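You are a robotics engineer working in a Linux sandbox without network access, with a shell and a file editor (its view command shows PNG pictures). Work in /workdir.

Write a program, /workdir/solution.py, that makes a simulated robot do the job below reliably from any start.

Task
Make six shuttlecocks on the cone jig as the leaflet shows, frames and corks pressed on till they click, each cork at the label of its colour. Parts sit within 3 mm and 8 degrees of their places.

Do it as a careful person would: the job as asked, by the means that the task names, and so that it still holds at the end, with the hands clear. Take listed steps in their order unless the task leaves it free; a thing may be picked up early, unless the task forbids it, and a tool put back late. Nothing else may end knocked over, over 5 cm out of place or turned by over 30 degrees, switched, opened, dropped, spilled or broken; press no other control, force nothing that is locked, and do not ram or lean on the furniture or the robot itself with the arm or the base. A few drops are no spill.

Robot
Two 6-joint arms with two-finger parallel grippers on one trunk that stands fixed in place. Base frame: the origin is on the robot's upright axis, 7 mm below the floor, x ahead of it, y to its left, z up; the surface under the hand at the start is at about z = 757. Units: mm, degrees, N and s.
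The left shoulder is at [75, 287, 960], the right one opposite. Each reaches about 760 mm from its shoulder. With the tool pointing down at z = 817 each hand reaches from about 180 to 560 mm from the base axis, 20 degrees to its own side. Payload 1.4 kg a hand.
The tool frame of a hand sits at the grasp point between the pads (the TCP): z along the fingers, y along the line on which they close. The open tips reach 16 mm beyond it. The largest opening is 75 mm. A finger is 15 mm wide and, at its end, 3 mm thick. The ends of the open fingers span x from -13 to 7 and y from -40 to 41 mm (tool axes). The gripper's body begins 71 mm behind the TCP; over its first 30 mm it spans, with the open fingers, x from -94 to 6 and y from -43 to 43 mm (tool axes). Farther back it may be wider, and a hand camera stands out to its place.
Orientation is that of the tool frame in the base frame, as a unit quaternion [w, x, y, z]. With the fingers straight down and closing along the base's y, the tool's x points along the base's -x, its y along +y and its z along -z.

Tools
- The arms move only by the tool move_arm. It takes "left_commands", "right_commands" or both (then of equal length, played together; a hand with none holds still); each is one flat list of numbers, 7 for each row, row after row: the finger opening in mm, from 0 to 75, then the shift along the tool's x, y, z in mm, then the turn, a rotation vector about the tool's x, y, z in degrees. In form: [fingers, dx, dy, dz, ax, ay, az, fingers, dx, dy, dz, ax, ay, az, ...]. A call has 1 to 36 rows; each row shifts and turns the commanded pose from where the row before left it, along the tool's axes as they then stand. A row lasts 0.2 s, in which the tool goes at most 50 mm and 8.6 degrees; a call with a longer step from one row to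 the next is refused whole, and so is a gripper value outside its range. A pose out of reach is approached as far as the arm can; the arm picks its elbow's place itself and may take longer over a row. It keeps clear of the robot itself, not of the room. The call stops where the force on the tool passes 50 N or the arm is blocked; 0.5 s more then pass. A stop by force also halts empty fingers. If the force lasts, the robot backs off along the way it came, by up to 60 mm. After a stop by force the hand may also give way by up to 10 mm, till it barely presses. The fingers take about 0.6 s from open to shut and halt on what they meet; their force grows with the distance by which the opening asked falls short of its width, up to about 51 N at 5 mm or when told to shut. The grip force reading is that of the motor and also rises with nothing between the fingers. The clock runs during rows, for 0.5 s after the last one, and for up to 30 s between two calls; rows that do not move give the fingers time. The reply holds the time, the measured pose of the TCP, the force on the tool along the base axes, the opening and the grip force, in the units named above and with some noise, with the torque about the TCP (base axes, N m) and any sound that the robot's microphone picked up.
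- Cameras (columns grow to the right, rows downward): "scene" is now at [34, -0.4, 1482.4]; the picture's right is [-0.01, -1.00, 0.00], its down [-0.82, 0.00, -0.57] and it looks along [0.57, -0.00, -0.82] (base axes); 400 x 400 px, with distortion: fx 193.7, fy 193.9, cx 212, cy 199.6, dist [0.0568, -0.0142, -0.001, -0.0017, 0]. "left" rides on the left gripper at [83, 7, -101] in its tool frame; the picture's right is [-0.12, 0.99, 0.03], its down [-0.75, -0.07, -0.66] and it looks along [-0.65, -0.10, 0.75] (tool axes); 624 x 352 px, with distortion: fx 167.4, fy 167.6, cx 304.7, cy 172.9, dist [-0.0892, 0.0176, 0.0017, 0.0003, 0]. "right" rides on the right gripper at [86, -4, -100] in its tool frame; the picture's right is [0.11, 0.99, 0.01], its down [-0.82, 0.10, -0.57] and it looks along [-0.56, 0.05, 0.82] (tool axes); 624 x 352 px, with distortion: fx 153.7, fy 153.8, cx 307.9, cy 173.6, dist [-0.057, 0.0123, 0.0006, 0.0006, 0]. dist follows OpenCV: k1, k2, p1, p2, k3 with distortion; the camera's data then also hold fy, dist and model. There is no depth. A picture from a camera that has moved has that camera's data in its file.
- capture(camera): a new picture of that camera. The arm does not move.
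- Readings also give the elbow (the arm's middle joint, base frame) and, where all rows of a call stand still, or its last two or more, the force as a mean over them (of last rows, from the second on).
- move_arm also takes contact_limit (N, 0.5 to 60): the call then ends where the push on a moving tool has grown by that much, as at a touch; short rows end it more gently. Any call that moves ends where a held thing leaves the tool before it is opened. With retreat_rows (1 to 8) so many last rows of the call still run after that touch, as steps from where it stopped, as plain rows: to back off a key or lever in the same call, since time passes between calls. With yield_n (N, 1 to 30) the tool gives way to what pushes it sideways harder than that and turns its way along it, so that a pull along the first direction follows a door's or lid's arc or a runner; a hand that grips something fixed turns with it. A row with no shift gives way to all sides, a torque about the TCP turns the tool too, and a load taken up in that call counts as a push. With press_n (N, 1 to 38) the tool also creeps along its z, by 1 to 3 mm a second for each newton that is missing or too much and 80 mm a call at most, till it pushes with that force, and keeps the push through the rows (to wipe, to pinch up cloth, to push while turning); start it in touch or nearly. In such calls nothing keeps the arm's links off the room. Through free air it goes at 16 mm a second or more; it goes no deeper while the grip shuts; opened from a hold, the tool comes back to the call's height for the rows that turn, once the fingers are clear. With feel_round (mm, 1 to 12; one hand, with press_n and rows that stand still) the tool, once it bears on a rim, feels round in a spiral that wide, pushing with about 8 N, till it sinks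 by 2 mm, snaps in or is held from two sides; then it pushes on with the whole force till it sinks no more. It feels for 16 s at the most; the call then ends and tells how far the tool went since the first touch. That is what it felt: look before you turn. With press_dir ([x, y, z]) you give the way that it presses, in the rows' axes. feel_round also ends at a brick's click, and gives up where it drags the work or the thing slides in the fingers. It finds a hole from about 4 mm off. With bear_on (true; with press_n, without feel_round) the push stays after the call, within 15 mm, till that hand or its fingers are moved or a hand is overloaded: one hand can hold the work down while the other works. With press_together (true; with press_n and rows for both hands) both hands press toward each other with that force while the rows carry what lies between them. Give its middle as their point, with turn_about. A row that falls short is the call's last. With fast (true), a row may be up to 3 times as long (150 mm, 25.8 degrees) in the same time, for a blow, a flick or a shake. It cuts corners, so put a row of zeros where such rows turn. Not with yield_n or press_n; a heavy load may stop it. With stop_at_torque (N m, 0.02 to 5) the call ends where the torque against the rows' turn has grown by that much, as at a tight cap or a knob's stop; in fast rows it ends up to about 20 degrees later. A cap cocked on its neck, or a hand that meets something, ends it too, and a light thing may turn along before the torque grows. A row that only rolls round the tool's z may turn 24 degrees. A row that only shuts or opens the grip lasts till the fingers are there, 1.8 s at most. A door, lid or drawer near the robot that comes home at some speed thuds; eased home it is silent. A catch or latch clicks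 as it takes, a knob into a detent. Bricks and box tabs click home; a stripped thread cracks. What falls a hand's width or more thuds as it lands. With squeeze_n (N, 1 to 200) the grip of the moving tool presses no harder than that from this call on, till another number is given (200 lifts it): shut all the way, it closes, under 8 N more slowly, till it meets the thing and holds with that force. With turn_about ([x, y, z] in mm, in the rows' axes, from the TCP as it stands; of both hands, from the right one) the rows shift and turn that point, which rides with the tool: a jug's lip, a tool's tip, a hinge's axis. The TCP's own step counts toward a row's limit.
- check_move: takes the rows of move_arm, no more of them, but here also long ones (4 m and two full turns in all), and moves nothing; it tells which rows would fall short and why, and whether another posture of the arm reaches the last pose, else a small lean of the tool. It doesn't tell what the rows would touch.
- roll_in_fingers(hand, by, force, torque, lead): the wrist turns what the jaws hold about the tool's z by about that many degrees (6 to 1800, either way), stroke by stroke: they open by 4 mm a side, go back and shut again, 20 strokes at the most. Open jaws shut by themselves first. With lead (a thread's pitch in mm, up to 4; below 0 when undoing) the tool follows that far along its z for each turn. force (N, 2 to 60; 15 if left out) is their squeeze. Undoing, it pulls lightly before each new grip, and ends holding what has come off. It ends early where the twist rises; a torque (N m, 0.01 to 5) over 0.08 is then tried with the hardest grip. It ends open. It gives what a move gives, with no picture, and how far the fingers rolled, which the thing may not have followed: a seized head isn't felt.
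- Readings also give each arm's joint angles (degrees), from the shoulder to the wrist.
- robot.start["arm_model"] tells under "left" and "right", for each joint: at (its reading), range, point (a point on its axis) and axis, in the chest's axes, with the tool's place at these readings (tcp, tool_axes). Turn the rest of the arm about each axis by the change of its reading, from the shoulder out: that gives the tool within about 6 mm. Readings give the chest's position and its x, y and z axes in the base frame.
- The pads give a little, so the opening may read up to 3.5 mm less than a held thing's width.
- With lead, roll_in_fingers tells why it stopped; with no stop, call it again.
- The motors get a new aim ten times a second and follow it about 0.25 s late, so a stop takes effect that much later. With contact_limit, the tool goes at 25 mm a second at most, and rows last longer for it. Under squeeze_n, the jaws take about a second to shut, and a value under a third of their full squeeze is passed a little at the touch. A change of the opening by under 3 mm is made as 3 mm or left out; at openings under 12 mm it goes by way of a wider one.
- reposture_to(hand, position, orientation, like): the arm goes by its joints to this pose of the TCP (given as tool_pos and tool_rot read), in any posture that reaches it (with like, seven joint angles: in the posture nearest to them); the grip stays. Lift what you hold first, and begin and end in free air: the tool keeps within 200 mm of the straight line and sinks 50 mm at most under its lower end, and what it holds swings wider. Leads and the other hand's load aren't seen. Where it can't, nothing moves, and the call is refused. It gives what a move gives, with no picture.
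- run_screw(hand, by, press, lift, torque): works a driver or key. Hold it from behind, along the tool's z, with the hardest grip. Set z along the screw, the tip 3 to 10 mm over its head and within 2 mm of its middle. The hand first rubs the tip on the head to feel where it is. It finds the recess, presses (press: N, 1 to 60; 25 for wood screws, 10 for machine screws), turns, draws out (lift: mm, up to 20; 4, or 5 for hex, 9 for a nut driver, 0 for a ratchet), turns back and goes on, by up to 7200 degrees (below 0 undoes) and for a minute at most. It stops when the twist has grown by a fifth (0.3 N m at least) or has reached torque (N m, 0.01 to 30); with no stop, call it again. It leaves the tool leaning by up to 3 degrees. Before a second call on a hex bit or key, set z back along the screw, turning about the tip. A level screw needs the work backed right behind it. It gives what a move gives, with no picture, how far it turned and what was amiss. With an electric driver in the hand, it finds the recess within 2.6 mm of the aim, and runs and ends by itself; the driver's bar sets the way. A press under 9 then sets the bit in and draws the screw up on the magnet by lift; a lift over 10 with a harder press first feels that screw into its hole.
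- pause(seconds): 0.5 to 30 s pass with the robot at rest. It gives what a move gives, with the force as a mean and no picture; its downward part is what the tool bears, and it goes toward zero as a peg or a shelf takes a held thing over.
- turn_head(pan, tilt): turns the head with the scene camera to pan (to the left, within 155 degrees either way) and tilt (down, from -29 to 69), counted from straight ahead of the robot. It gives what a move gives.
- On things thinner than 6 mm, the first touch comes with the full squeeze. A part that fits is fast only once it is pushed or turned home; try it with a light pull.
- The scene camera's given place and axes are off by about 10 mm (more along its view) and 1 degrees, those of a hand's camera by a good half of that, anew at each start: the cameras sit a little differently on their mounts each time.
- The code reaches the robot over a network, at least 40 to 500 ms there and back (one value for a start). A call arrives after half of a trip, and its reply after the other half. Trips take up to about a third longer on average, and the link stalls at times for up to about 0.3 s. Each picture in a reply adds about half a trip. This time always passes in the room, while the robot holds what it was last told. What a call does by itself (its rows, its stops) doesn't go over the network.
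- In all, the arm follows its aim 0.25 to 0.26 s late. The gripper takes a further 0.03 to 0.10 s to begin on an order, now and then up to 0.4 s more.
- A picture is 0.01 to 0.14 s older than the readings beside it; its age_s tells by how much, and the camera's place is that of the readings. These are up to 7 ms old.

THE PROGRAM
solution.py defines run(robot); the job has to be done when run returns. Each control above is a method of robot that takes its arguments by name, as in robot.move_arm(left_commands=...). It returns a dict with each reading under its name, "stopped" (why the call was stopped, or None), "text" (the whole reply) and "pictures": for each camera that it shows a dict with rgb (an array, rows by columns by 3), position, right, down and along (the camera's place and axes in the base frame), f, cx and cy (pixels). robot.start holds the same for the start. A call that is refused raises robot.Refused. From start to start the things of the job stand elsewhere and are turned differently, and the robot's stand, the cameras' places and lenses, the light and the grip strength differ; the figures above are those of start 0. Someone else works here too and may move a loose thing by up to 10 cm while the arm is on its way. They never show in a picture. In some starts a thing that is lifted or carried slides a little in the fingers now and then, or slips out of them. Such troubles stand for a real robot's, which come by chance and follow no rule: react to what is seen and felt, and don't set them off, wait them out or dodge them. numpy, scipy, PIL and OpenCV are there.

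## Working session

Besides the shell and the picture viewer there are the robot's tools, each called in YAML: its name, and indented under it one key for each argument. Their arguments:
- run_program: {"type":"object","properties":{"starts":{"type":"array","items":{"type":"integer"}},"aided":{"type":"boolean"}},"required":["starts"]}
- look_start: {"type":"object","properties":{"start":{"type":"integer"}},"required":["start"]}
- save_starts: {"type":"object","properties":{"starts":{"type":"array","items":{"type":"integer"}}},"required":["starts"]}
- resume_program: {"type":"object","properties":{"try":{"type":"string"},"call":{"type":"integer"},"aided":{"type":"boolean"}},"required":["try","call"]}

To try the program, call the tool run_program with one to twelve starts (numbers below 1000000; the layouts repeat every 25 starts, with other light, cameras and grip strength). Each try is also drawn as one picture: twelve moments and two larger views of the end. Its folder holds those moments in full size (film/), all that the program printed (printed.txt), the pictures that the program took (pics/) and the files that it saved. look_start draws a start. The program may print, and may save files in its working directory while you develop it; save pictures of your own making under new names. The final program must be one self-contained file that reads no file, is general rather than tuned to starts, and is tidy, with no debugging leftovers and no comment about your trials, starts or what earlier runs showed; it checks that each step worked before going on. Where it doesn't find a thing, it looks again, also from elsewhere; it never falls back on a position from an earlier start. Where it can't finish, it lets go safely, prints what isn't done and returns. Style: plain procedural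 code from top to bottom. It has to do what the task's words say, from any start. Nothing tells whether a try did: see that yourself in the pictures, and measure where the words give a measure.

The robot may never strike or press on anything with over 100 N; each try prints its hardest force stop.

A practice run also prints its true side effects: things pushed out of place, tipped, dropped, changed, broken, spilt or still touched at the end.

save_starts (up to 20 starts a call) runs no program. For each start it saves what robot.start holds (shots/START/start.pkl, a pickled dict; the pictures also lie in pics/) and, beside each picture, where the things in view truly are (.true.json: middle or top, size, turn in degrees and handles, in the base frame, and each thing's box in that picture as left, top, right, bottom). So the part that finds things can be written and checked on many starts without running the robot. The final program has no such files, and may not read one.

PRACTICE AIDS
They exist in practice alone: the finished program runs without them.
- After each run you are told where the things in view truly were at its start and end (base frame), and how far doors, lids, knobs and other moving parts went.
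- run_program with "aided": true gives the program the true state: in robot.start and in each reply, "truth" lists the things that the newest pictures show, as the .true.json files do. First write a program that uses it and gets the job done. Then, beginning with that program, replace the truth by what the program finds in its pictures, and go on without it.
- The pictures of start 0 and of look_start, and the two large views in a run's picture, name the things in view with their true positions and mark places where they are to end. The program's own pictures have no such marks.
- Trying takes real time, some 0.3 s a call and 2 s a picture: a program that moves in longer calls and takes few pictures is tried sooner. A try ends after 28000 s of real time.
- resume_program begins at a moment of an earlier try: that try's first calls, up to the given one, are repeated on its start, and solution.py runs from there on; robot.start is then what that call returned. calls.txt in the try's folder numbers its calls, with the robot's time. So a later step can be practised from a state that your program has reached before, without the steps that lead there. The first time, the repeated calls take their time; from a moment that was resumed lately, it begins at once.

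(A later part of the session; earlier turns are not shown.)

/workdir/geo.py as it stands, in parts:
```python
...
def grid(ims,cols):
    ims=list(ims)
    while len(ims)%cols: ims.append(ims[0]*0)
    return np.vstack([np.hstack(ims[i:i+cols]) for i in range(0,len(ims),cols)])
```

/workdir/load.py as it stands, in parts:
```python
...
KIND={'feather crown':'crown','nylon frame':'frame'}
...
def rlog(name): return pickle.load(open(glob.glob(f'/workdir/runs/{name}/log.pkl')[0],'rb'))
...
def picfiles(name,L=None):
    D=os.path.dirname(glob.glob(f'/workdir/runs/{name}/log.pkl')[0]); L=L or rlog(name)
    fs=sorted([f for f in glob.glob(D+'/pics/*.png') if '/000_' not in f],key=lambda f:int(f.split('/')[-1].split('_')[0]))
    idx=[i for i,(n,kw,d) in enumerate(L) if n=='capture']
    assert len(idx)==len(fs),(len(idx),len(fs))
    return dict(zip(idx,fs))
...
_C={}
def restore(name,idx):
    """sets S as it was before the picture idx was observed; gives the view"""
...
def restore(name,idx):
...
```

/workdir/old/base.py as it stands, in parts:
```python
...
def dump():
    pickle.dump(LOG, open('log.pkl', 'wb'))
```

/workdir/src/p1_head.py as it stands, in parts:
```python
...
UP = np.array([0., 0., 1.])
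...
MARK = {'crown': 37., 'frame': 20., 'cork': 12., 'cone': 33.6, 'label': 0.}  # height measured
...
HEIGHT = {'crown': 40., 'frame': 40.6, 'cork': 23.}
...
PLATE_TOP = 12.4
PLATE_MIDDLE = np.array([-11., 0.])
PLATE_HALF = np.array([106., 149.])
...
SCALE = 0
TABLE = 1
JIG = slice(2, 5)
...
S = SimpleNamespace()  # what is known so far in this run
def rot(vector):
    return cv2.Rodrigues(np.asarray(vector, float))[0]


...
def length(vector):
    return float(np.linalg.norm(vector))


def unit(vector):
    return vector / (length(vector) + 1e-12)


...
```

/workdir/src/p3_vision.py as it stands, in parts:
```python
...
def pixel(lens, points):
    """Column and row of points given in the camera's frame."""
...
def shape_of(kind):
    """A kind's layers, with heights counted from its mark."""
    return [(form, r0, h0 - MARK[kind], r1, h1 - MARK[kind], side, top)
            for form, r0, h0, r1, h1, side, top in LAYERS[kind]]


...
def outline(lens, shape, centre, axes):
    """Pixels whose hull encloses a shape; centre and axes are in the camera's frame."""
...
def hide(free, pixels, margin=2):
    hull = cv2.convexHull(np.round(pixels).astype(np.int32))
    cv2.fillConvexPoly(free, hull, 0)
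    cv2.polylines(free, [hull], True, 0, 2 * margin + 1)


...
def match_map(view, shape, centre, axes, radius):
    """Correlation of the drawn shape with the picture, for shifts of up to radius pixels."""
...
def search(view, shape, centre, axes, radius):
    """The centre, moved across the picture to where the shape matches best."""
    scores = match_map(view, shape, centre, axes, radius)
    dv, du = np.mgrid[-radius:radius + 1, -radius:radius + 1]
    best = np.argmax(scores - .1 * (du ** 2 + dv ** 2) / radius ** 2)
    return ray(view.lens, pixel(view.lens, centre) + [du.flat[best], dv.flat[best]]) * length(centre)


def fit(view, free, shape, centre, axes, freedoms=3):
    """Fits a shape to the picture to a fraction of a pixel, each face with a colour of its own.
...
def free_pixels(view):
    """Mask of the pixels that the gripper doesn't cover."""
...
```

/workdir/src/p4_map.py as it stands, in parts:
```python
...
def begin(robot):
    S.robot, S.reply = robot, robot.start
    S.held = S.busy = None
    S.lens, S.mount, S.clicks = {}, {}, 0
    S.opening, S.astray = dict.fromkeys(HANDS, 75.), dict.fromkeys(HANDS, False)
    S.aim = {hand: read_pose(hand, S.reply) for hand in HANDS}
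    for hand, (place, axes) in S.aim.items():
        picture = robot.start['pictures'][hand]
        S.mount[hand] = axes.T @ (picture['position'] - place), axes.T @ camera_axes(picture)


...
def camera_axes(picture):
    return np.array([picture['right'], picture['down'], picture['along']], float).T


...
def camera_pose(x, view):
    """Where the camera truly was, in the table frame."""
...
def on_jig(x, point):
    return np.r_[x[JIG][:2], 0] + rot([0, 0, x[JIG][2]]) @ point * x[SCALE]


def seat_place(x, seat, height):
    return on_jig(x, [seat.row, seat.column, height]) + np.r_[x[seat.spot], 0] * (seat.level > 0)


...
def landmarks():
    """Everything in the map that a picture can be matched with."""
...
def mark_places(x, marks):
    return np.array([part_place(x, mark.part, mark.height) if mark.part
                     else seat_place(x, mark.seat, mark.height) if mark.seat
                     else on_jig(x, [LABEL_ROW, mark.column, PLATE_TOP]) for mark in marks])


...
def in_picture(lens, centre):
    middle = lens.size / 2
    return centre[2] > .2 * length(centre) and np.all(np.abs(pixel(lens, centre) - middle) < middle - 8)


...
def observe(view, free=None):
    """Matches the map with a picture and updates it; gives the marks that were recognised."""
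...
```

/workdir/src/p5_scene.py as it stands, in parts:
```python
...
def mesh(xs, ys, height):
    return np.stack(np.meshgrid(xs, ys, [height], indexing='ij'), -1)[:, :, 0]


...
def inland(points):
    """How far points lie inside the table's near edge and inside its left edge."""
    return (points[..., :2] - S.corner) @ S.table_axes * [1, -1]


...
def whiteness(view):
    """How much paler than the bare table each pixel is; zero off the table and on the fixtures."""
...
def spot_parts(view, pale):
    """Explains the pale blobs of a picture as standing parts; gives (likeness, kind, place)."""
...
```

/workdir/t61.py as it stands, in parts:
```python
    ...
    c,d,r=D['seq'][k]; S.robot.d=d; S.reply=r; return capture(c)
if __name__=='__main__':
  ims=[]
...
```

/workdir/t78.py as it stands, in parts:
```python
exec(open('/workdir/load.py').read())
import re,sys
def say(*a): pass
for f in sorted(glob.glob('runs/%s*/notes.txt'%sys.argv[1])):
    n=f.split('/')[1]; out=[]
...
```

run_program:
  starts: [335,336,337,338,339,340]
  aided: true

```text
start 335: the program ran to its end; ended at 2278 s after 1049 calls; force stops 0; side effects: none; picture: runs/037_start335/film.png
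truly, at the start (base frame, mm): feather crown middle [342.0, 79.0, 769.0], turned -45.0 degrees; feather crown middle [697.0, -304.0, 769.0], turned -63.0 degrees; feather crown middle [537.0, 240.0, 769.0], turned 14.0 degrees; feather crown middle [642.0, 209.0, 769.0], turned 118.0 degrees; feather crown middle [671.0, -177.0, 769.0], turned 27.0 degrees; feather crown middle [363.0, 214.0, 769.0], turned 56.0 degrees; nylon frame middle [306.0, -156.0, 769.0], turned -113.0 degrees; green-striped cork middle [540.0, -363.0, 760.0], turned 23.0 degrees; nylon frame middle [370.0, -195.0, 769.0], turned -13.0 degrees; green-striped cork middle [313.0, -384.0, 760.0], turned 24.0 degrees; nylon frame middle [467.0, -189.0, 769.0], turned -78.0 degrees; blue-striped cork middle [444.0, -410.0, 760.0], turned 52.0 degrees; nylon frame middle [493.0, -278.0, 769.0], turned -45.0 degrees; blue-striped cork middle [602.0, -393.0, 760.0], turned 175.0 degrees; nylon frame middle [323.0, -62.0, 769.0], turned -133.0 degrees; red-striped cork middle [384.0, -362.0, 760.0], turned 38.0 degrees
truly, at the end (base frame, mm): feather crown middle [557.0, -94.0, 784.0], turned -69.0 degrees; feather crown middle [465.0, -88.0, 784.0], turned -36.0 degrees; feather crown middle [481.0, 109.0, 784.0], turned 0.0 degrees; feather crown middle [574.0, 100.0, 784.0], turned 110.0 degrees; feather crown middle [566.0, 3.0, 784.0], turned 44.0 degrees; feather crown middle [328.0, 97.0, 774.0], turned 109.0 degrees; nylon frame middle [574.0, 100.0, 821.0], turned -68.0 degrees; green-striped cork middle [481.0, 109.0, 848.0], turned 102.0 degrees; nylon frame middle [566.0, 3.0, 821.0], turned -3.0 degrees; green-striped cork middle [507.0, 37.0, 772.0], turned -81.0 degrees;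 nylon frame middle [354.0, -256.0, 764.0], turned -12.0 degrees; blue-striped cork middle [637.0, -173.0, 760.0], turned 109.0 degrees; nylon frame middle [557.0, -94.0, 821.0], turned -25.0 degrees; blue-striped cork middle [566.0, 3.0, 848.0], turned -143.0 degrees; nylon frame middle [481.0, 109.0, 821.0], turned -103.0 degrees; red-striped cork middle [557.0, -94.0, 848.0], turned 71.0 degrees
Not done: the far cone at the green label lacks its cork.
Not done: the near cone at the blue label lacks its crown, frame, cork.
Not done: the near cone at the red label lacks its frame, cork.

start 336: the program ran to its end; ended at 1835 s after 869 calls; force stops 0; side effects: batch cork was dropped, not set down; picture: runs/037_start336/film.png
truly, at the start (base frame, mm): feather crown middle [530.0, -193.0, 762.0], turned -136.0 degrees; feather crown middle [585.0, 270.0, 762.0], turned -133.0 degrees; feather crown middle [610.0, -181.0, 762.0], turned -167.0 degrees; feather crown middle [423.0, 412.0, 762.0], turned -5.0 degrees; feather crown middle [440.0, 335.0, 762.0], turned -145.0 degrees; feather crown middle [595.0, 390.0, 762.0], turned -135.0 degrees; nylon frame middle [341.0, -72.0, 762.0], turned -58.0 degrees; green-striped cork middle [577.0, -297.0, 754.0], turned -179.0 degrees; nylon frame middle [382.0, -209.0, 762.0], turned 42.0 degrees; green-striped cork middle [461.0, -279.0, 754.0], turned -100.0 degrees; nylon frame middle [586.0, -100.0, 762.0], turned -52.0 degrees; blue-striped cork middle [389.0, -384.0, 754.0], turned -170.0 degrees; nylon frame middle [448.0, -148.0, 762.0], turned 63.0 degrees; blue-striped cork middle [518.0, -384.0, 754.0], turned 137.0 degrees; nylon frame middle [352.0, 318.0, 762.0], turned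 -177.0 degrees; red-striped cork middle [664.0, -367.0, 754.0], turned 156.0 degrees
truly, at the end (base frame, mm): feather crown middle [477.0, -15.0, 776.0], turned -82.0 degrees; feather crown middle [561.0, 81.0, 776.0], turned -151.0 degrees; feather crown middle [564.0, -11.0, 776.0], turned -133.0 degrees; feather crown middle [556.0, 173.0, 776.0], turned -36.0 degrees; feather crown middle [468.0, 170.0, 776.0], turned -168.0 degrees; feather crown middle [669.0, 217.0, 766.0], turned -132.0 degrees; nylon frame middle [476.0, 129.0, 769.0], turned -170.0 degrees; green-striped cork middle [556.0, 173.0, 837.0], turned -99.0 degrees; nylon frame middle [477.0, -15.0, 811.0], turned 60.0 degrees; green-striped cork middle [412.0, -29.0, 765.0], turned -50.0 degrees; nylon frame middle [564.0, -11.0, 811.0], turned -44.0 degrees; blue-striped cork middle [389.0, -384.0, 754.0], turned -170.0 degrees; nylon frame middle [524.0, -32.0, 769.0], turned -165.0 degrees; blue-striped cork middle [518.0, -384.0, 754.0], turned 137.0 degrees; nylon frame middle [556.0, 173.0, 811.0], turned 165.0 degrees; red-striped cork middle [564.0, -11.0, 837.0], turned -168.0 degrees
Not done: the far cone at the blue label lacks its frame, cork.
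Not done: the near cone at the green label lacks its frame, cork.
Not done: the near cone at the blue label lacks its crown, frame, cork.

start 337: the program ran to its end; ended at 5049 s after 1845 calls; force stops 1, the hardest at 50 N; side effects: none; picture: runs/037_start337/film.png
truly, at the start (base frame, mm): feather crown middle [414.0, 243.0, 768.0], turned -161.0 degrees; feather crown middle [294.0, 144.0, 768.0], turned 63.0 degrees; feather crown middle [305.0, 333.0, 768.0], turned -126.0 degrees; feather crown middle [658.0, 326.0, 768.0], turned -31.0 degrees; feather crown middle [538.0, 284.0, 768.0], turned -24.0 degrees; feather crown middle [654.0, -297.0, 768.0], turned 160.0 degrees; nylon frame middle [305.0, -67.0, 769.0], turned -127.0 degrees; green-striped cork middle [272.0, -237.0, 760.0], turned -64.0 degrees; nylon frame middle [291.0, -186.0, 769.0], turned 86.0 degrees; green-striped cork middle [420.0, -356.0, 760.0], turned -57.0 degrees; nylon frame middle [527.0, 367.0, 769.0], turned -16.0 degrees; blue-striped cork middle [419.0, -445.0, 760.0], turned 65.0 degrees; nylon frame middle [472.0, -254.0, 769.0], turned 167.0 degrees; blue-striped cork middle [269.0, -288.0, 760.0], turned -49.0 degrees; nylon frame middle [567.0, -73.0, 769.0], turned 128.0 degrees; red-striped cork middle [315.0, -454.0, 760.0], turned 121.0 degrees
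truly, at the end (base frame, mm): feather crown middle [351.0, 6.0, 780.0], turned 167.0 degrees; feather crown middle [452.0, -4.0, 785.0], turned 93.0 degrees; feather crown middle [409.0, 38.0, 782.0], turned -168.0 degrees; feather crown middle [486.0, -61.0, 782.0], turned -72.0 degrees; feather crown middle [504.0, 120.0, 782.0], turned -44.0 degrees; feather crown middle [494.0, 29.0, 782.0], turned -159.0 degrees; nylon frame middle [504.0, 120.0, 817.0], turned -94.0 degrees; green-striped cork middle [466.0, -156.0, 760.0], turned -160.0 degrees; nylon frame middle [409.0, -158.0, 764.0], turned 42.0 degrees; green-striped cork middle [504.0, 120.0, 842.0], turned 43.0 degrees; nylon frame middle [494.0, 29.0, 817.0], turned -53.0 degrees; blue-striped cork middle [494.0, 29.0, 842.0], turned 120.0 degrees; nylon frame middle [409.0, 38.0, 817.0], turned -178.0 degrees; blue-striped cork middle [269.0, -288.0, 760.0], turned -49.0 degrees; nylon frame middle [500.0, 265.0, 764.0], turned 79.0 degrees; red-striped cork middle [315.0, -454.0, 760.0], turned 121.0 degrees
Not done: the near cone at the green label lacks its crown, frame, cork.
Not done: the near cone at the blue label lacks its cork.
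Not done: the near cone at the red label lacks its frame, cork.

start 338: the program ran to its end; ended at 2069 s after 852 calls; force stops 0; side effects: batch cork was dropped, not set down; picture: runs/037_start338/film.png
truly, at the start (base frame, mm): feather crown middle [261.0, 22.0, 759.0], turned -91.0 degrees; feather crown middle [595.0, -160.0, 759.0], turned 15.0 degrees; feather crown middle [367.0, 308.0, 759.0], turned -11.0 degrees; feather crown middle [277.0, 414.0, 759.0], turned 3.0 degrees; feather crown middle [279.0, 307.0, 759.0], turned -153.0 degrees; feather crown middle [503.0, 391.0, 759.0], turned -127.0 degrees; nylon frame middle [284.0, -64.0, 759.0], turned -112.0 degrees; green-striped cork middle [488.0, -223.0, 751.0], turned 155.0 degrees; nylon frame middle [315.0, -124.0, 759.0], turned 12.0 degrees; green-striped cork middle [500.0, -142.0, 751.0], turned 22.0 degrees; nylon frame middle [463.0, -78.0, 759.0], turned -13.0 degrees; blue-striped cork middle [458.0, -278.0, 751.0], turned 17.0 degrees; nylon frame middle [376.0, -125.0, 759.0], turned 151.0 degrees; blue-striped cork middle [398.0, -281.0, 751.0], turned -121.0 degrees; nylon frame middle [540.0, -60.0, 759.0], turned 46.0 degrees; red-striped cork middle [353.0, -212.0, 751.0], turned 102.0 degrees
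truly, at the end (base frame, mm): feather crown middle [204.0, 55.0, 764.0], turned -37.0 degrees; feather crown middle [403.0, 101.0, 773.0], turned 43.0 degrees; feather crown middle [487.0, 110.0, 773.0], turned -21.0 degrees; feather crown middle [392.0, 190.0, 773.0], turned -46.0 degrees; feather crown middle [441.0, 49.0, 775.0], turned 94.0 degrees; feather crown middle [477.0, 199.0, 773.0], turned -153.0 degrees; nylon frame middle [477.0, 199.0, 808.0], turned -64.0 degrees; green-striped cork middle [477.0, 199.0, 832.0], turned -116.0 degrees; nylon frame middle [487.0, 110.0, 808.0], turned 52.0 degrees; green-striped cork middle [460.0, 158.0, 763.0], turned 94.0 degrees; nylon frame middle [463.0, -78.0, 759.0], turned -13.0 degrees; blue-striped cork middle [403.0, 101.0, 832.0], turned 62.0 degrees; nylon frame middle [392.0, 190.0, 808.0], turned -175.0 degrees; blue-striped cork middle [487.0, 110.0, 832.0], turned -36.0 degrees; nylon frame middle [540.0, -60.0, 759.0], turned 46.0 degrees; red-striped cork middle [353.0, -212.0, 751.0], turned 102.0 degrees
Not done: the far cone at the red label lacks its crown, frame, cork.
Not done: the near cone at the green label lacks its cork.
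Not done: the near cone at the red label lacks its crown, frame, cork.

start 339: the program ran to its end; ended at 2019 s after 875 calls; force stops 0; side effects: batch cork was dropped, not set down; picture: runs/037_start339/film.png
truly, at the start (base frame, mm): feather crown middle [428.0, -193.0, 781.0], turned 93.0 degrees; feather crown middle [633.0, -244.0, 781.0], turned -66.0 degrees; feather crown middle [452.0, 274.0, 781.0], turned -127.0 degrees; feather crown middle [558.0, 386.0, 781.0], turned 74.0 degrees; feather crown middle [632.0, -120.0, 781.0], turned 25.0 degrees; feather crown middle [332.0, 122.0, 781.0], turned -81.0 degrees; nylon frame middle [363.0, -2.0, 781.0], turned -128.0 degrees; green-striped cork middle [401.0, -354.0, 772.0], turned 22.0 degrees; nylon frame middle [333.0, -171.0, 781.0], turned -133.0 degrees; green-striped cork middle [573.0, -336.0, 772.0], turned -49.0 degrees; nylon frame middle [512.0, -113.0, 781.0], turned 137.0 degrees; blue-striped cork middle [374.0, -293.0, 772.0], turned -98.0 degrees; nylon frame middle [273.0, 394.0, 781.0], turned 155.0 degrees; blue-striped cork middle [424.0, -264.0, 772.0], turned -79.0 degrees; nylon frame middle [634.0, 262.0, 781.0], turned 80.0 degrees; red-striped cork middle [694.0, -173.0, 772.0], turned -61.0 degrees
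truly, at the end (base frame, mm): feather crown middle [382.0, -222.0, 786.0], turned -102.0 degrees; feather crown middle [463.0, 76.0, 797.0], turned -32.0 degrees; feather crown middle [552.0, 187.0, 797.0], turned -134.0 degrees; feather crown middle [455.0, 178.0, 797.0], turned 48.0 degrees; feather crown middle [569.0, -19.0, 797.0], turned 37.0 degrees; feather crown middle [561.0, 84.0, 797.0], turned -67.0 degrees; nylon frame middle [552.0, 187.0, 836.0], turned -96.0 degrees; green-striped cork middle [455.0, 178.0, 864.0], turned 111.0 degrees; nylon frame middle [361.0, -268.0, 780.0], turned 91.0 degrees; green-striped cork middle [552.0, 187.0, 864.0], turned 36.0 degrees; nylon frame middle [569.0, -19.0, 836.0], turned 141.0 degrees; blue-striped cork middle [375.0, -293.0, 772.0], turned -98.0 degrees; nylon frame middle [463.0, 76.0, 836.0], turned 102.0 degrees; blue-striped cork middle [421.0, 10.0, 785.0], turned -27.0 degrees; nylon frame middle [561.0, 84.0, 836.0], turned 57.0 degrees; red-striped cork middle [569.0, -19.0, 864.0], turned -77.0 degrees
Not done: the far cone at the blue label lacks its cork.
Not done: the near cone at the blue label lacks its cork.
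Not done: the near cone at the red label lacks its crown, frame, cork.

start 340: the program ran to its end; ended at 2623 s after 1058 calls; force stops 0; side effects: batch cork was dropped, not set down; picture: runs/037_start340/film.png
truly, at the start (base frame, mm): feather crown middle [330.0, 58.0, 778.0], turned -109.0 degrees; feather crown middle [527.0, -150.0, 778.0], turned -4.0 degrees; feather crown middle [537.0, 249.0, 778.0], turned 59.0 degrees; feather crown middle [456.0, 399.0, 778.0], turned -62.0 degrees; feather crown middle [622.0, 259.0, 778.0], turned -12.0 degrees; feather crown middle [390.0, -253.0, 778.0], turned -37.0 degrees; nylon frame middle [392.0, -171.0, 778.0], turned 173.0 degrees; green-striped cork middle [353.0, -354.0, 769.0], turned -126.0 degrees; nylon frame middle [353.0, 324.0, 778.0], turned -119.0 degrees; green-striped cork middle [488.0, -445.0, 769.0], turned -79.0 degrees; nylon frame middle [362.0, 189.0, 778.0], turned 10.0 degrees; blue-striped cork middle [464.0, -389.0, 769.0], turned 23.0 degrees; nylon frame middle [498.0, -244.0, 778.0], turned -161.0 degrees; blue-striped cork middle [515.0, -303.0, 769.0], turned -165.0 degrees; nylon frame middle [661.0, -124.0, 778.0], turned -24.0 degrees; red-striped cork middle [614.0, -266.0, 769.0], turned -155.0 degrees
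truly, at the end (base frame, mm): feather crown middle [494.0, 54.0, 793.0], turned -82.0 degrees; feather crown middle [591.0, -41.0, 793.0], turned 14.0 degrees; feather crown middle [491.0, 153.0, 793.0], turned 43.0 degrees; feather crown middle [584.0, 155.0, 793.0], turned -94.0 degrees; feather crown middle [628.0, 226.0, 785.0], turned -22.0 degrees; feather crown middle [498.0, -45.0, 793.0], turned -16.0 degrees; nylon frame middle [512.0, 262.0, 773.0], turned -165.0 degrees; green-striped cork middle [491.0, 153.0, 858.0], turned -42.0 degrees; nylon frame middle [584.0, 155.0, 831.0], turned -140.0 degrees; green-striped cork middle [444.0, -24.0, 782.0], turned -9.0 degrees; nylon frame middle [368.0, 171.0, 773.0], turned 115.0 degrees; blue-striped cork middle [464.0, -389.0, 769.0], turned 23.0 degrees; nylon frame middle [498.0, -45.0, 831.0], turned -138.0 degrees; blue-striped cork middle [515.0, -303.0, 769.0], turned -165.0 degrees; nylon frame middle [491.0, 153.0, 831.0], turned 28.0 degrees; red-striped cork middle [498.0, -45.0, 858.0], turned -170.0 degrees
Not done: the far cone at the green label lacks its cork.
Not done: the far cone at the blue label lacks its crown, frame, cork.
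Not done: the near cone at the blue label lacks its frame, cork.
```

```bash
cd /workdir && cat > t79.py <<'E'
exec(open('/workdir/load.py').read())
import re,sys
ims=[]
for f in sorted(glob.glob('runs/%s*/notes.txt'%sys.argv[1])):
    n=f.split('/')[1]; L=rlog(n); P=picfiles(n,L); last=-99; out=[]
    for m in re.finditer(r'\[(\d+)\] DROPVIEW (\w+) \[([^\]]*)\]',open(f).read()):
        i=int(m[1]); xy=np.array(m[3].split(),float)
        if i-last<8: continue
        last=i
        sc=lambda rng: next(L[j][2]['truth'] for j in rng if L[j][0]=='capture' and L[j][1]['camera']=='scene')
        A,B=sc(range(i,-1,-1)),sc(range(i,len(L)))
        new=[t for t in B if m[2] in t['name'] and not any(u['name']==t['name'] and length(np.subtract(u['centre'],t['centre']))<2 for u in A)]
        restore(n,i)
        new=[t for t in new if t['tilt']>3 or min(length(seat_place(S.x,s,0.)[:2]-t['centre'][:2]) for s in S.seats)>15]
        t=min(new,key=lambda t:length(t['centre'][:2]-xy[:2]),default=None)
        out.append('%s%d '%(m[2][:2],i)+('t%d z%d d%d'%(t['tilt'],t['centre'][2]-S.x[TABLE],length(t['centre'][:2]-xy[:2])) if t else '?'))
        im=cv2.imread(P[i])[::-1,::-1][60:,112:512]; im=cv2.resize(im,None,fx=.62,fy=.62,interpolation=cv2.INTER_AREA); cv2.putText(im,n[-3:]+out[-1],(3,14),0,.45,(0,255,255),1); ims.append(im)
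    print(n,' | '.join(out))
cv2.imwrite('v/a.png',grid(ims,7))
E
python3 t79.py 037
```

```text
037_start335 cr128 t0 z18 d41 | cr196 t108 z23 d136 | fr347 t0 z19 d71 | fr395 t0 z71 d344 | fr450 t0 z19 d151 | co659 t0 z98 d77 | co760 t0 z98 d85
037_start336 cr64 t109 z18 d77 | cr140 ? | fr314 t104 z23 d108 | fr364 t149 z26 d108 | fr418 t102 z22 d49 | co597 t0 z15 d57 | co673 t0 z86 d228
037_start337 cr80 t108 z33 d14 | cr166 t0 z15 d52 | fr473 t104 z12 d120 | fr551 t0 z17 d50 | fr613 t0 z16 d73 | co881 t0 z8 d39 | co951 t0 z9 d166
037_start338 cr77 t180 z24 d65 | cr144 t107 z29 d82 | fr281 ? | fr335 t0 z12 d61 | fr386 ? | co534 t0 z16 d52 | co607 t0 z4 d69
037_start339 cr63 t0 z16 d73 | cr139 t109 z22 d173 | fr307 t0 z18 d37 | fr358 t142 z16 d144 | fr422 ? | co614 t0 z25 d53 | co690 t0 z12 d51
037_start340 cr75 t13 z26 d75 | cr166 t0 z18 d98 | fr326 t104 z13 d128 | fr385 t0 z18 d116 | fr439 t104 z13 d89 | co678 t0 z22 d46 | co730 t0 z9 d57
```

View /workdir/v/a.png

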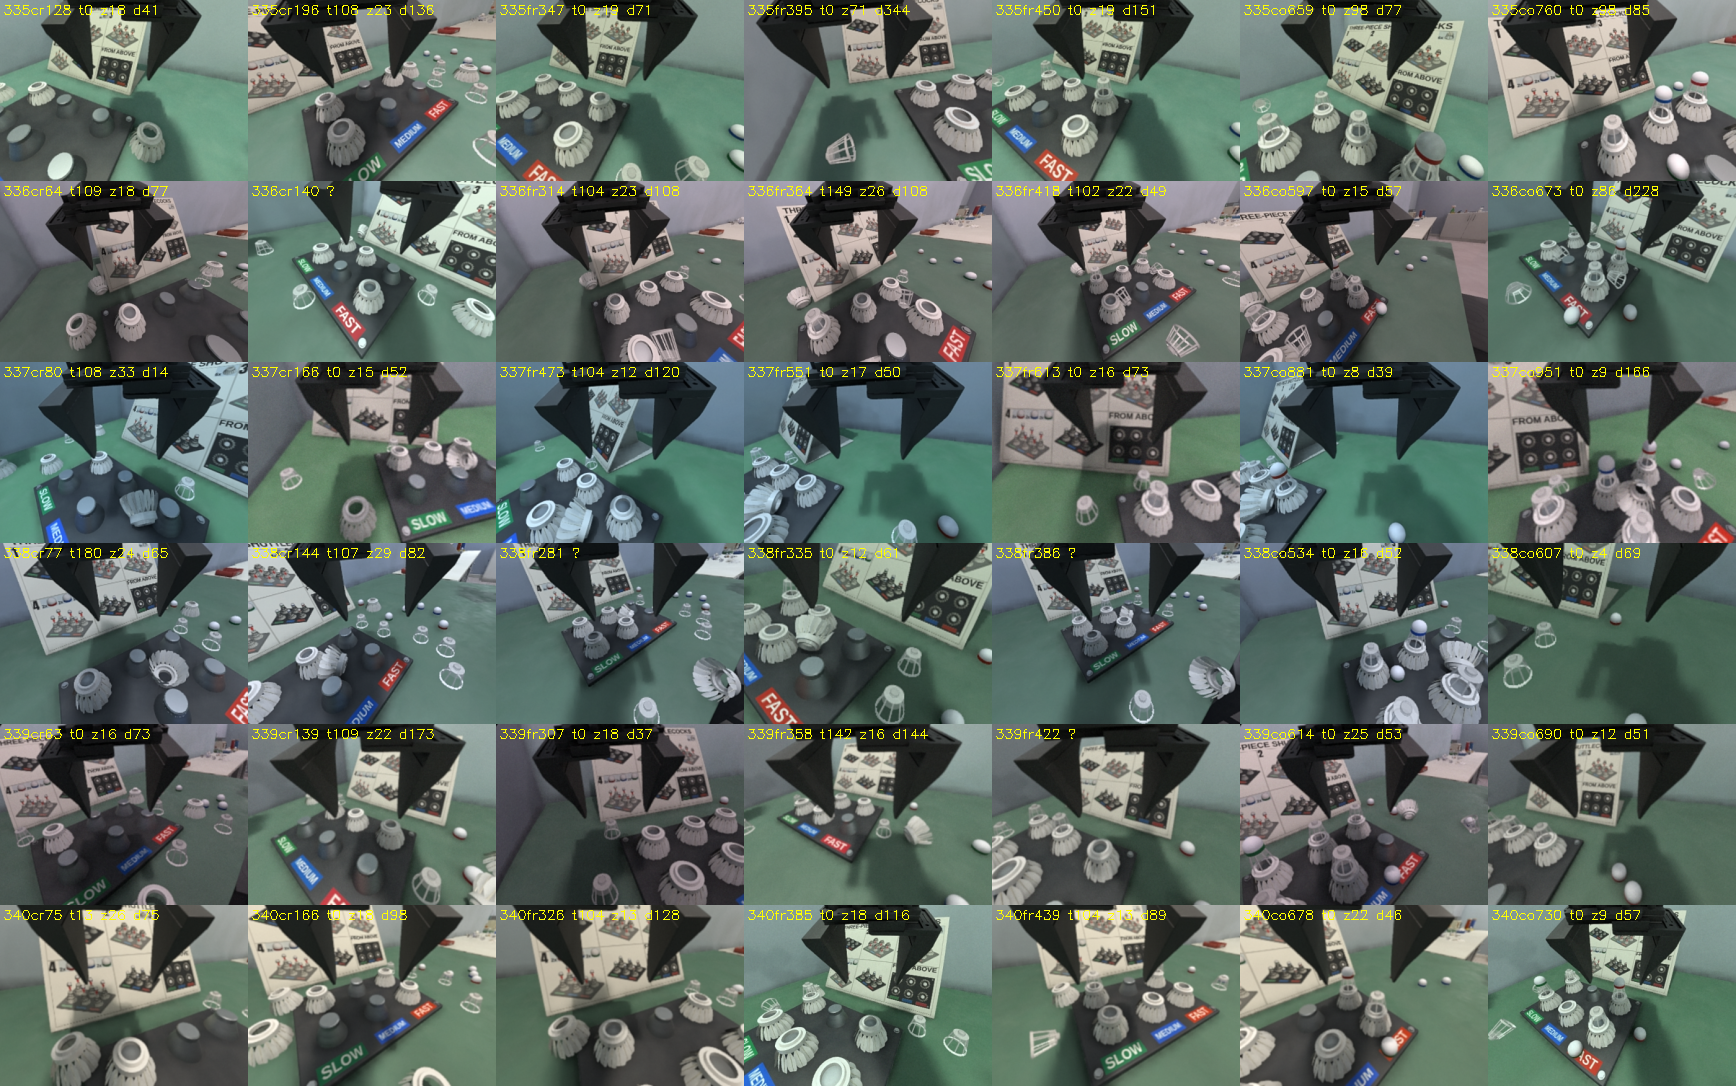

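```bash
cd /workdir && cat src/p2*.py | sed -n 1,200p | grep -A14 -E "^def (spare_reach|tool_axes|inverse|bearing)"; cat > t80.py <<'E'
exec(open('/workdir/load.py').read())
import re,sys
def say(*a): pass
for f in sorted(glob.glob('runs/037*/notes.txt')):
    n=f.split('/')[1]; idx=restore(n,None); L=_C[n][0]; seen=set(); out=[]; junk=[]
    for i in idx[8:]:
        if L[i][1]['camera']!='scene': continue
        T=[t for t in L[i][2]['truth'] if t['tilt']>8 and tuple(t['centre']) not in seen]
        if not T: continue
        v=restore(n,i); observe(v); spots=[s for s in spot_parts(v,whiteness(v)) if inland(s[2]).min()>8 and s[2][0]<860 and s[2][1]>-700]
        junk.append(sum(s[0]<=.55 for s in spots))
        for t in T:
            seen.add(tuple(t['centre']))
            out.append('%s t%d z%d:'%(KIND[t['name']][:2],t['tilt'],t['centre'][2]-S.x[TABLE])+','.join('%s%.2f/%d'%(s[1][:2],s[0],length(s[2][:2]-t['centre'][:2])) for s in spots if length(s[2][:2]-t['centre'][:2])<45))
    print(n,junk,' | '.join(out))
E
python3 t80.py
```

```text
def tool_axes(yaw, tilt):
    """Fingers down and leaning by tilt toward the bearing yaw, closing on a level line."""
    return rot([0, 0, np.radians(yaw)]) @ rot([0, np.radians(180 - tilt), 0])


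def bearing(hand, point):
    way = point[:2] - shoulder(hand)[:2]
    return np.degrees(np.arctan2(way[1], way[0]))


def chain(hand, q):
    """For six joint angles in radians: the joints' pivots and axes, and the tool's pose."""
    swing = rot([0, 0, q[0]])
    upper = swing @ rot([0, q[1], 0])
    fore = upper @ rot([0, q[2] - np.pi / 2, 0])
    wrist = fore @ rot([0, q[3] - np.pi / 2, 0])
    flange = wrist @ rot([q[4], 0, 0]) @ rot([0, 0, q[5]])
    pivots = np.cumsum([shoulder(hand), 20 * swing[:, 0], UPPER_ARM * upper[:, 2], fore @ FOREARM,
                        -WRIST * wrist[:, 2], np.zeros(3)], 0)
    hinges = np.array([UP, swing[:, 1], swing[:, 1], swing[:, 1], wrist[:, 0], flange[:, 2]])
--
def inverse(hand, place, axes):
    """Joint angles for a tool pose in the base frame, and the reach left over."""
    flange = axes @ FLIP
    w = place - flange @ WRIST_TO_TCP - shoulder(hand)
    swing = np.arctan2(w[1], w[0])
    m = rot([0, 0, -swing]) @ flange
    pitch = np.arctan2(m[0, 2], m[2, 2])
    out, up = np.hypot(w[0], w[1]) - 20 + WRIST * np.sin(pitch), w[2] + WRIST * np.cos(pitch)
    fore, span = length(FOREARM), np.hypot(out, up)
    bend = np.arccos(np.clip((span ** 2 - UPPER_ARM ** 2 - fore ** 2) / (2 * UPPER_ARM * fore), -1, 1))
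    lift = np.arctan2(out, up) - np.arctan2(fore * np.sin(bend), UPPER_ARM + fore * np.cos(bend))
    elbow = bend + STRAIGHT_ELBOW
    q = np.array([swing, lift, elbow, pitch + np.pi - lift - elbow,
                  -np.arcsin(np.clip(m[1, 2], -1, 1)), np.arctan2(m[1, 0], m[1, 1])])
    return q, UPPER_ARM + fore - span
--
def spare_reach(hand, place, axes):
    """How much farther the arm could stretch or fold at this pose; below zero if it can't get there."""
    q, spare = joints_for(hand, place, axes)
    if np.any(np.abs(q) > JOINT_LIMITS):
        return -100.
    return min(spare, 64 * max(q[2] - STRAIGHT_ELBOW, 0) ** 2, 4 + 200 * (JOINT_LIMITS[2] - q[2]))


037_start335 [0, 0, 0, 1] cr t108 z24:cr0.81/12 | fr t104 z14:fr0.83/41,fr0.65/10 | fr t104 z14:fr0.67/17 | fr t104 z17:co0.67/26,co0.49/41
037_start336 [0, 0, 0, 0, 0, 0, 0] cr t109 z18:fr0.85/36 | cr t108 z18:cr0.86/35 | fr t104 z22: | fr t149 z25: | fr t102 z22: | fr t104 z22: | fr t104 z10:fr0.67/5 | cr t109 z19:cr0.85/29
037_start337 [0, 0, 2, 1, 1, 0, 1, 1] cr t108 z33: | cr t108 z33: | cr t109 z32: | fr t104 z12:fr0.77/6 | cr t108 z33: | cr t108 z34: | fr t104 z14:fr0.77/15 | fr t103 z14:fr0.78/13
037_start338 [0, 0, 0, 0, 0] cr t180 z24: | cr t108 z18:fr0.83/10 | cr t107 z29: | cr t109 z29: | cr t107 z28: | cr t108 z28:
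037_start339 [0, 0, 0] cr t109 z22:fr0.75/30,co0.60/33 | fr t142 z18:co0.83/9,co0.80/37 | cr t109 z26:cr0.82/9 | fr t142 z20:fr0.80/17
037_start340 [0, 0, 0] cr t13 z26:cr0.81/8 | fr t104 z13:fr0.72/3 | fr t104 z13:fr0.83/7
```

```bash
cd /workdir && cat > fall.py <<'E'
LEANINGS = ((0, 360), (20, 60), (40, 30), (105, 20), (145, 30), (180, 360))


def depth_of(kind, axis):
    """How far the lowest point of a part lies under its mark when its axis points this way."""
    rings = [ring for layer in shape_of(kind) for ring in (layer[1:3], layer[3:5])]
    return max(radius * length(axis[:2]) - height * axis[2] for radius, height in rings) * S.x[SCALE]


def ground_at(place):
    """The height of the jig's plate or of the table."""
    on_plate = (place - on_jig(S.x, np.r_[PLATE_MIDDLE, 0])) @ rot([0, 0, S.x[JIG][2]])
    return PLATE_TOP * S.x[SCALE] * np.all(np.abs(on_plate[:2]) < PLATE_HALF * S.x[SCALE])


def find_fallen(view, kind, around):
    """Looks near a place for an unmapped part that leans in any way; gives its mark and axes, or None."""
    (eye, axes), free, shape, options = camera_pose(S.x, view), free_pixels(view), shape_of(kind), []
    marks = [mark for mark in landmarks() if mark.part or mark.seat and mark.seat.level]
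    for mark, place in zip(marks, mark_places(S.x, marks)):
        if (place - eye) @ axes[:, 2] > 20:
            hide(free, outline(view.lens, mark.shape, (place - eye) @ axes, axes.T), 0)
    view = SimpleNamespace(**{**vars(view), 'bright': view.bright * free})
    for place in (around * [1, 1, 0] + mesh(*[np.arange(-45, 46, 30)] * 2, 0)).reshape(-1, 3):
        for lean, step in LEANINGS[:1 if kind == 'cork' else None]:
            for heading in range(0, 360, step):
                turn = rot([0, 0, np.radians(heading)]) @ rot([0, np.radians(lean), 0])
                centre = (place + (ground_at(place) + depth_of(kind, turn[:, 2])) * UP - eye) @ axes
                if in_picture(view.lens, centre):
                    radius = int(17 * view.lens.f / length(centre))
                    options.append((match_map(view, shape, centre, axes.T @ turn, radius).max(), centre, axes.T @ turn, radius))
    options.sort(key=lambda option: -option[0])
    fits = []
    for likeness, centre, turn, radius in options[:10]:
        match = fit(view, free, shape, search(view, shape, centre, turn, radius), turn, 3 if kind == 'cork' else 5)
        if match:
            match.l0 = likeness
            match.likeness = match_map(view, shape, match.centre, match.axes, 1).max()
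            fits.append(match)
    return fits
E
cat > t81.py <<'E'
exec(open('/workdir/load.py').read()); exec(open('/workdir/fall.py').read())
import re,sys,time
from multiprocessing import Pool
def say(*a): pass
def cases(n):
    idx=restore(n,None); L,P,SN=_C[n]; best={}
    for i in idx[10:]:
        h=L[i][1]['camera']
        if h=='scene': continue
        s=pickle.loads(SN[i]); pic=L[i][2]['pictures'][h]
        if s['held']: continue
        for t in L[i][2]['truth']:
            kind=KIND.get(t['name'],'cork'); z=t['centre'][2]-s['x'][TABLE]
            if t['tilt']>8 or 'cork' in t['name'] and 15<z<30:
                d=np.array(t['centre'])-pic['position']; c=d@camera_axes(pic)
                cost=abs(length(d)-170)/3+np.degrees(np.arccos(unit(c)@unit(np.array([0,-.3,1]))))+max(0,d[2]/length(d)+.6)*100
                key=(kind,*np.round(np.array(t['centre'][:2])/25))
                if cost<55 and cost<best.get(key,(99,))[0]: best[key]=(cost,n,i,kind,t)
    return list(best.values())
def work(c):
    _,n,i,kind,t=c; v=restore(n,i); observe(v); xy=np.array(t['centre'][:2])
    S.parts=[p for p in S.parts if length(S.x[p.spot]-xy)>38]
    t0=time.time(); F=find_fallen(v,kind,np.r_[xy+[9,-7],0]); dt=time.time()-t0
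    eye,axes=camera_pose(S.x,v); k=3; im=cv2.resize(v.rgb[...,::-1].astype(np.uint8),None,fx=k,fy=k,interpolation=cv2.INTER_CUBIC); txt='none'
    if F:
        m=max(F,key=lambda m:m.score+m.likeness); A=axes@m.axes; mid=eye+axes@m.centre+(HEIGHT[kind]/2-MARK[kind])*A[:,2]
        for ring in outline(v.lens,shape_of(kind),m.centre,m.axes).reshape(-1,16,2)[[0,-3,-1]]: cv2.polylines(im,[np.int32((ring+.5)*k)],True,(0,0,255),1,cv2.LINE_AA)
        txt='s%.2f l%.2f t%d/%d z%d'%(m.score,m.likeness,np.degrees(np.arccos(A[2,2])),t['tilt'],(eye+axes@m.centre)[2]-depth_of(kind,A[:,2])-ground_at(mid))
    u=(pixel(v.lens,(np.r_[xy,t['centre'][2]-S.x[TABLE]]-eye)@axes)+.5)*k
    im=cv2.resize(cv2.getRectSubPix(im,(330,300),tuple(map(float,u)))[::-1,::-1],(220,200),interpolation=cv2.INTER_AREA); cv2.putText(im,txt,(2,12),0,.42,(0,255,255),1); cv2.putText(im,'%s:%d'%(n[-3:],i),(2,195),0,.42,(0,255,255),1)
    return im,dt
if __name__=='__main__':
    if not os.path.exists('/tmp/cases.pkl'): pickle.dump(sum([cases(f.split('/')[1]) for f in sorted(glob.glob('runs/037*/notes.txt'))+['runs/035_start323']],[]),open('/tmp/cases.pkl','wb'))
    C=pickle.load(open('/tmp/cases.pkl','rb')); C.sort(key=lambda c:(c[3],c[1])); print(len(C))
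    R=Pool(2).map(work,C); print(np.max([r[1] for r in R])); cv2.imwrite('v/a.png',grid([r[0] for r in R],7))
E
time python3 t81.py
```

```text
31/workdir/t81.py:28: RuntimeWarning: invalid value encountered in arccos
  txt='s%.2f l%.2f t%d/%d z%d'%(m.score,m.likeness,np.degrees(np.arccos(A[2,2])),t['tilt'],(eye+axes@m.centre)[2]-depth_of(kind,A[:,2])-ground_at(mid))
multiprocessing.pool.RemoteTraceback: 
"""
Traceback (most recent call last):
  File "/workdir/t81.py", line 28, in work
    txt='s%.2f l%.2f t%d/%d z%d'%(m.score,m.likeness,np.degrees(np.arccos(A[2,2])),t['tilt'],(eye+axes@m.centre)[2]-depth_of(kind,A[:,2])-ground_at(mid))
        ~~~~~~~~~~~~~~~~~~~~~~~~^~~~~~~~~~~~~~~~~~~~~~~~~~~~~~~~~~~~~~~~~~~~~~~~~~~~~~~~~~~~~~~~~~~~~~~~~~~~~~~~~~~~~~~~~~~~~~~~~~~~~~~~~~~~~~~~~~~~~~~~~
ValueError: cannot convert float NaN to integer
"""

The above exception was the direct cause of the following exception:

Traceback (most recent call last):
  File "/workdir/t81.py", line 35, in <module>
    R=Pool(2).map(work,C); print(np.max([r[1] for r in R])); cv2.imwrite('v/a.png',grid([r[0] for r in R],7))
ValueError: cannot convert float NaN to integer

real	0m43.395s
user	1m20.664s
sys	0m0.500s
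```

View /workdir/v/a.png

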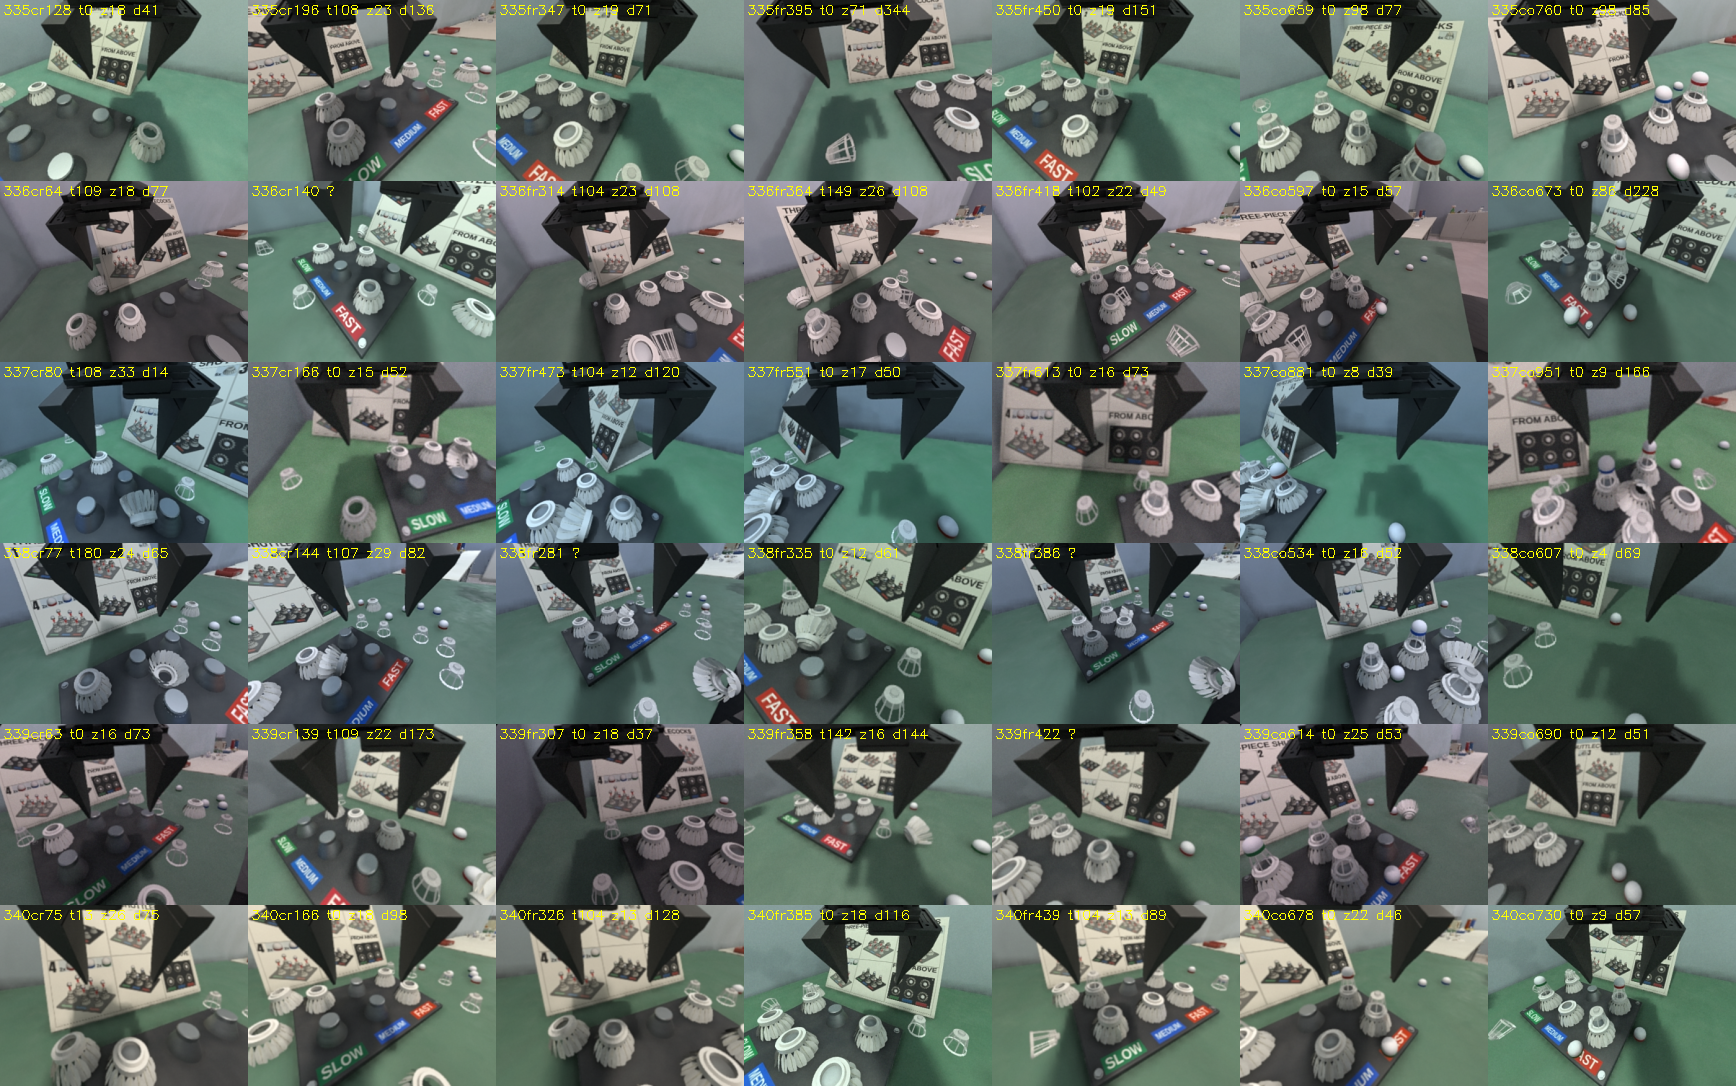

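```bash
cd /workdir && sed -i 's/np.arccos(A\[2,2\])/np.arccos(np.clip(A[2,2],-1,1))/' t81.py && rm v/a.png && time python3 t81.py
```

```text
31
3.700456142425537
real	0m45.325s
user	1m26.800s
sys	0m0.384s
```

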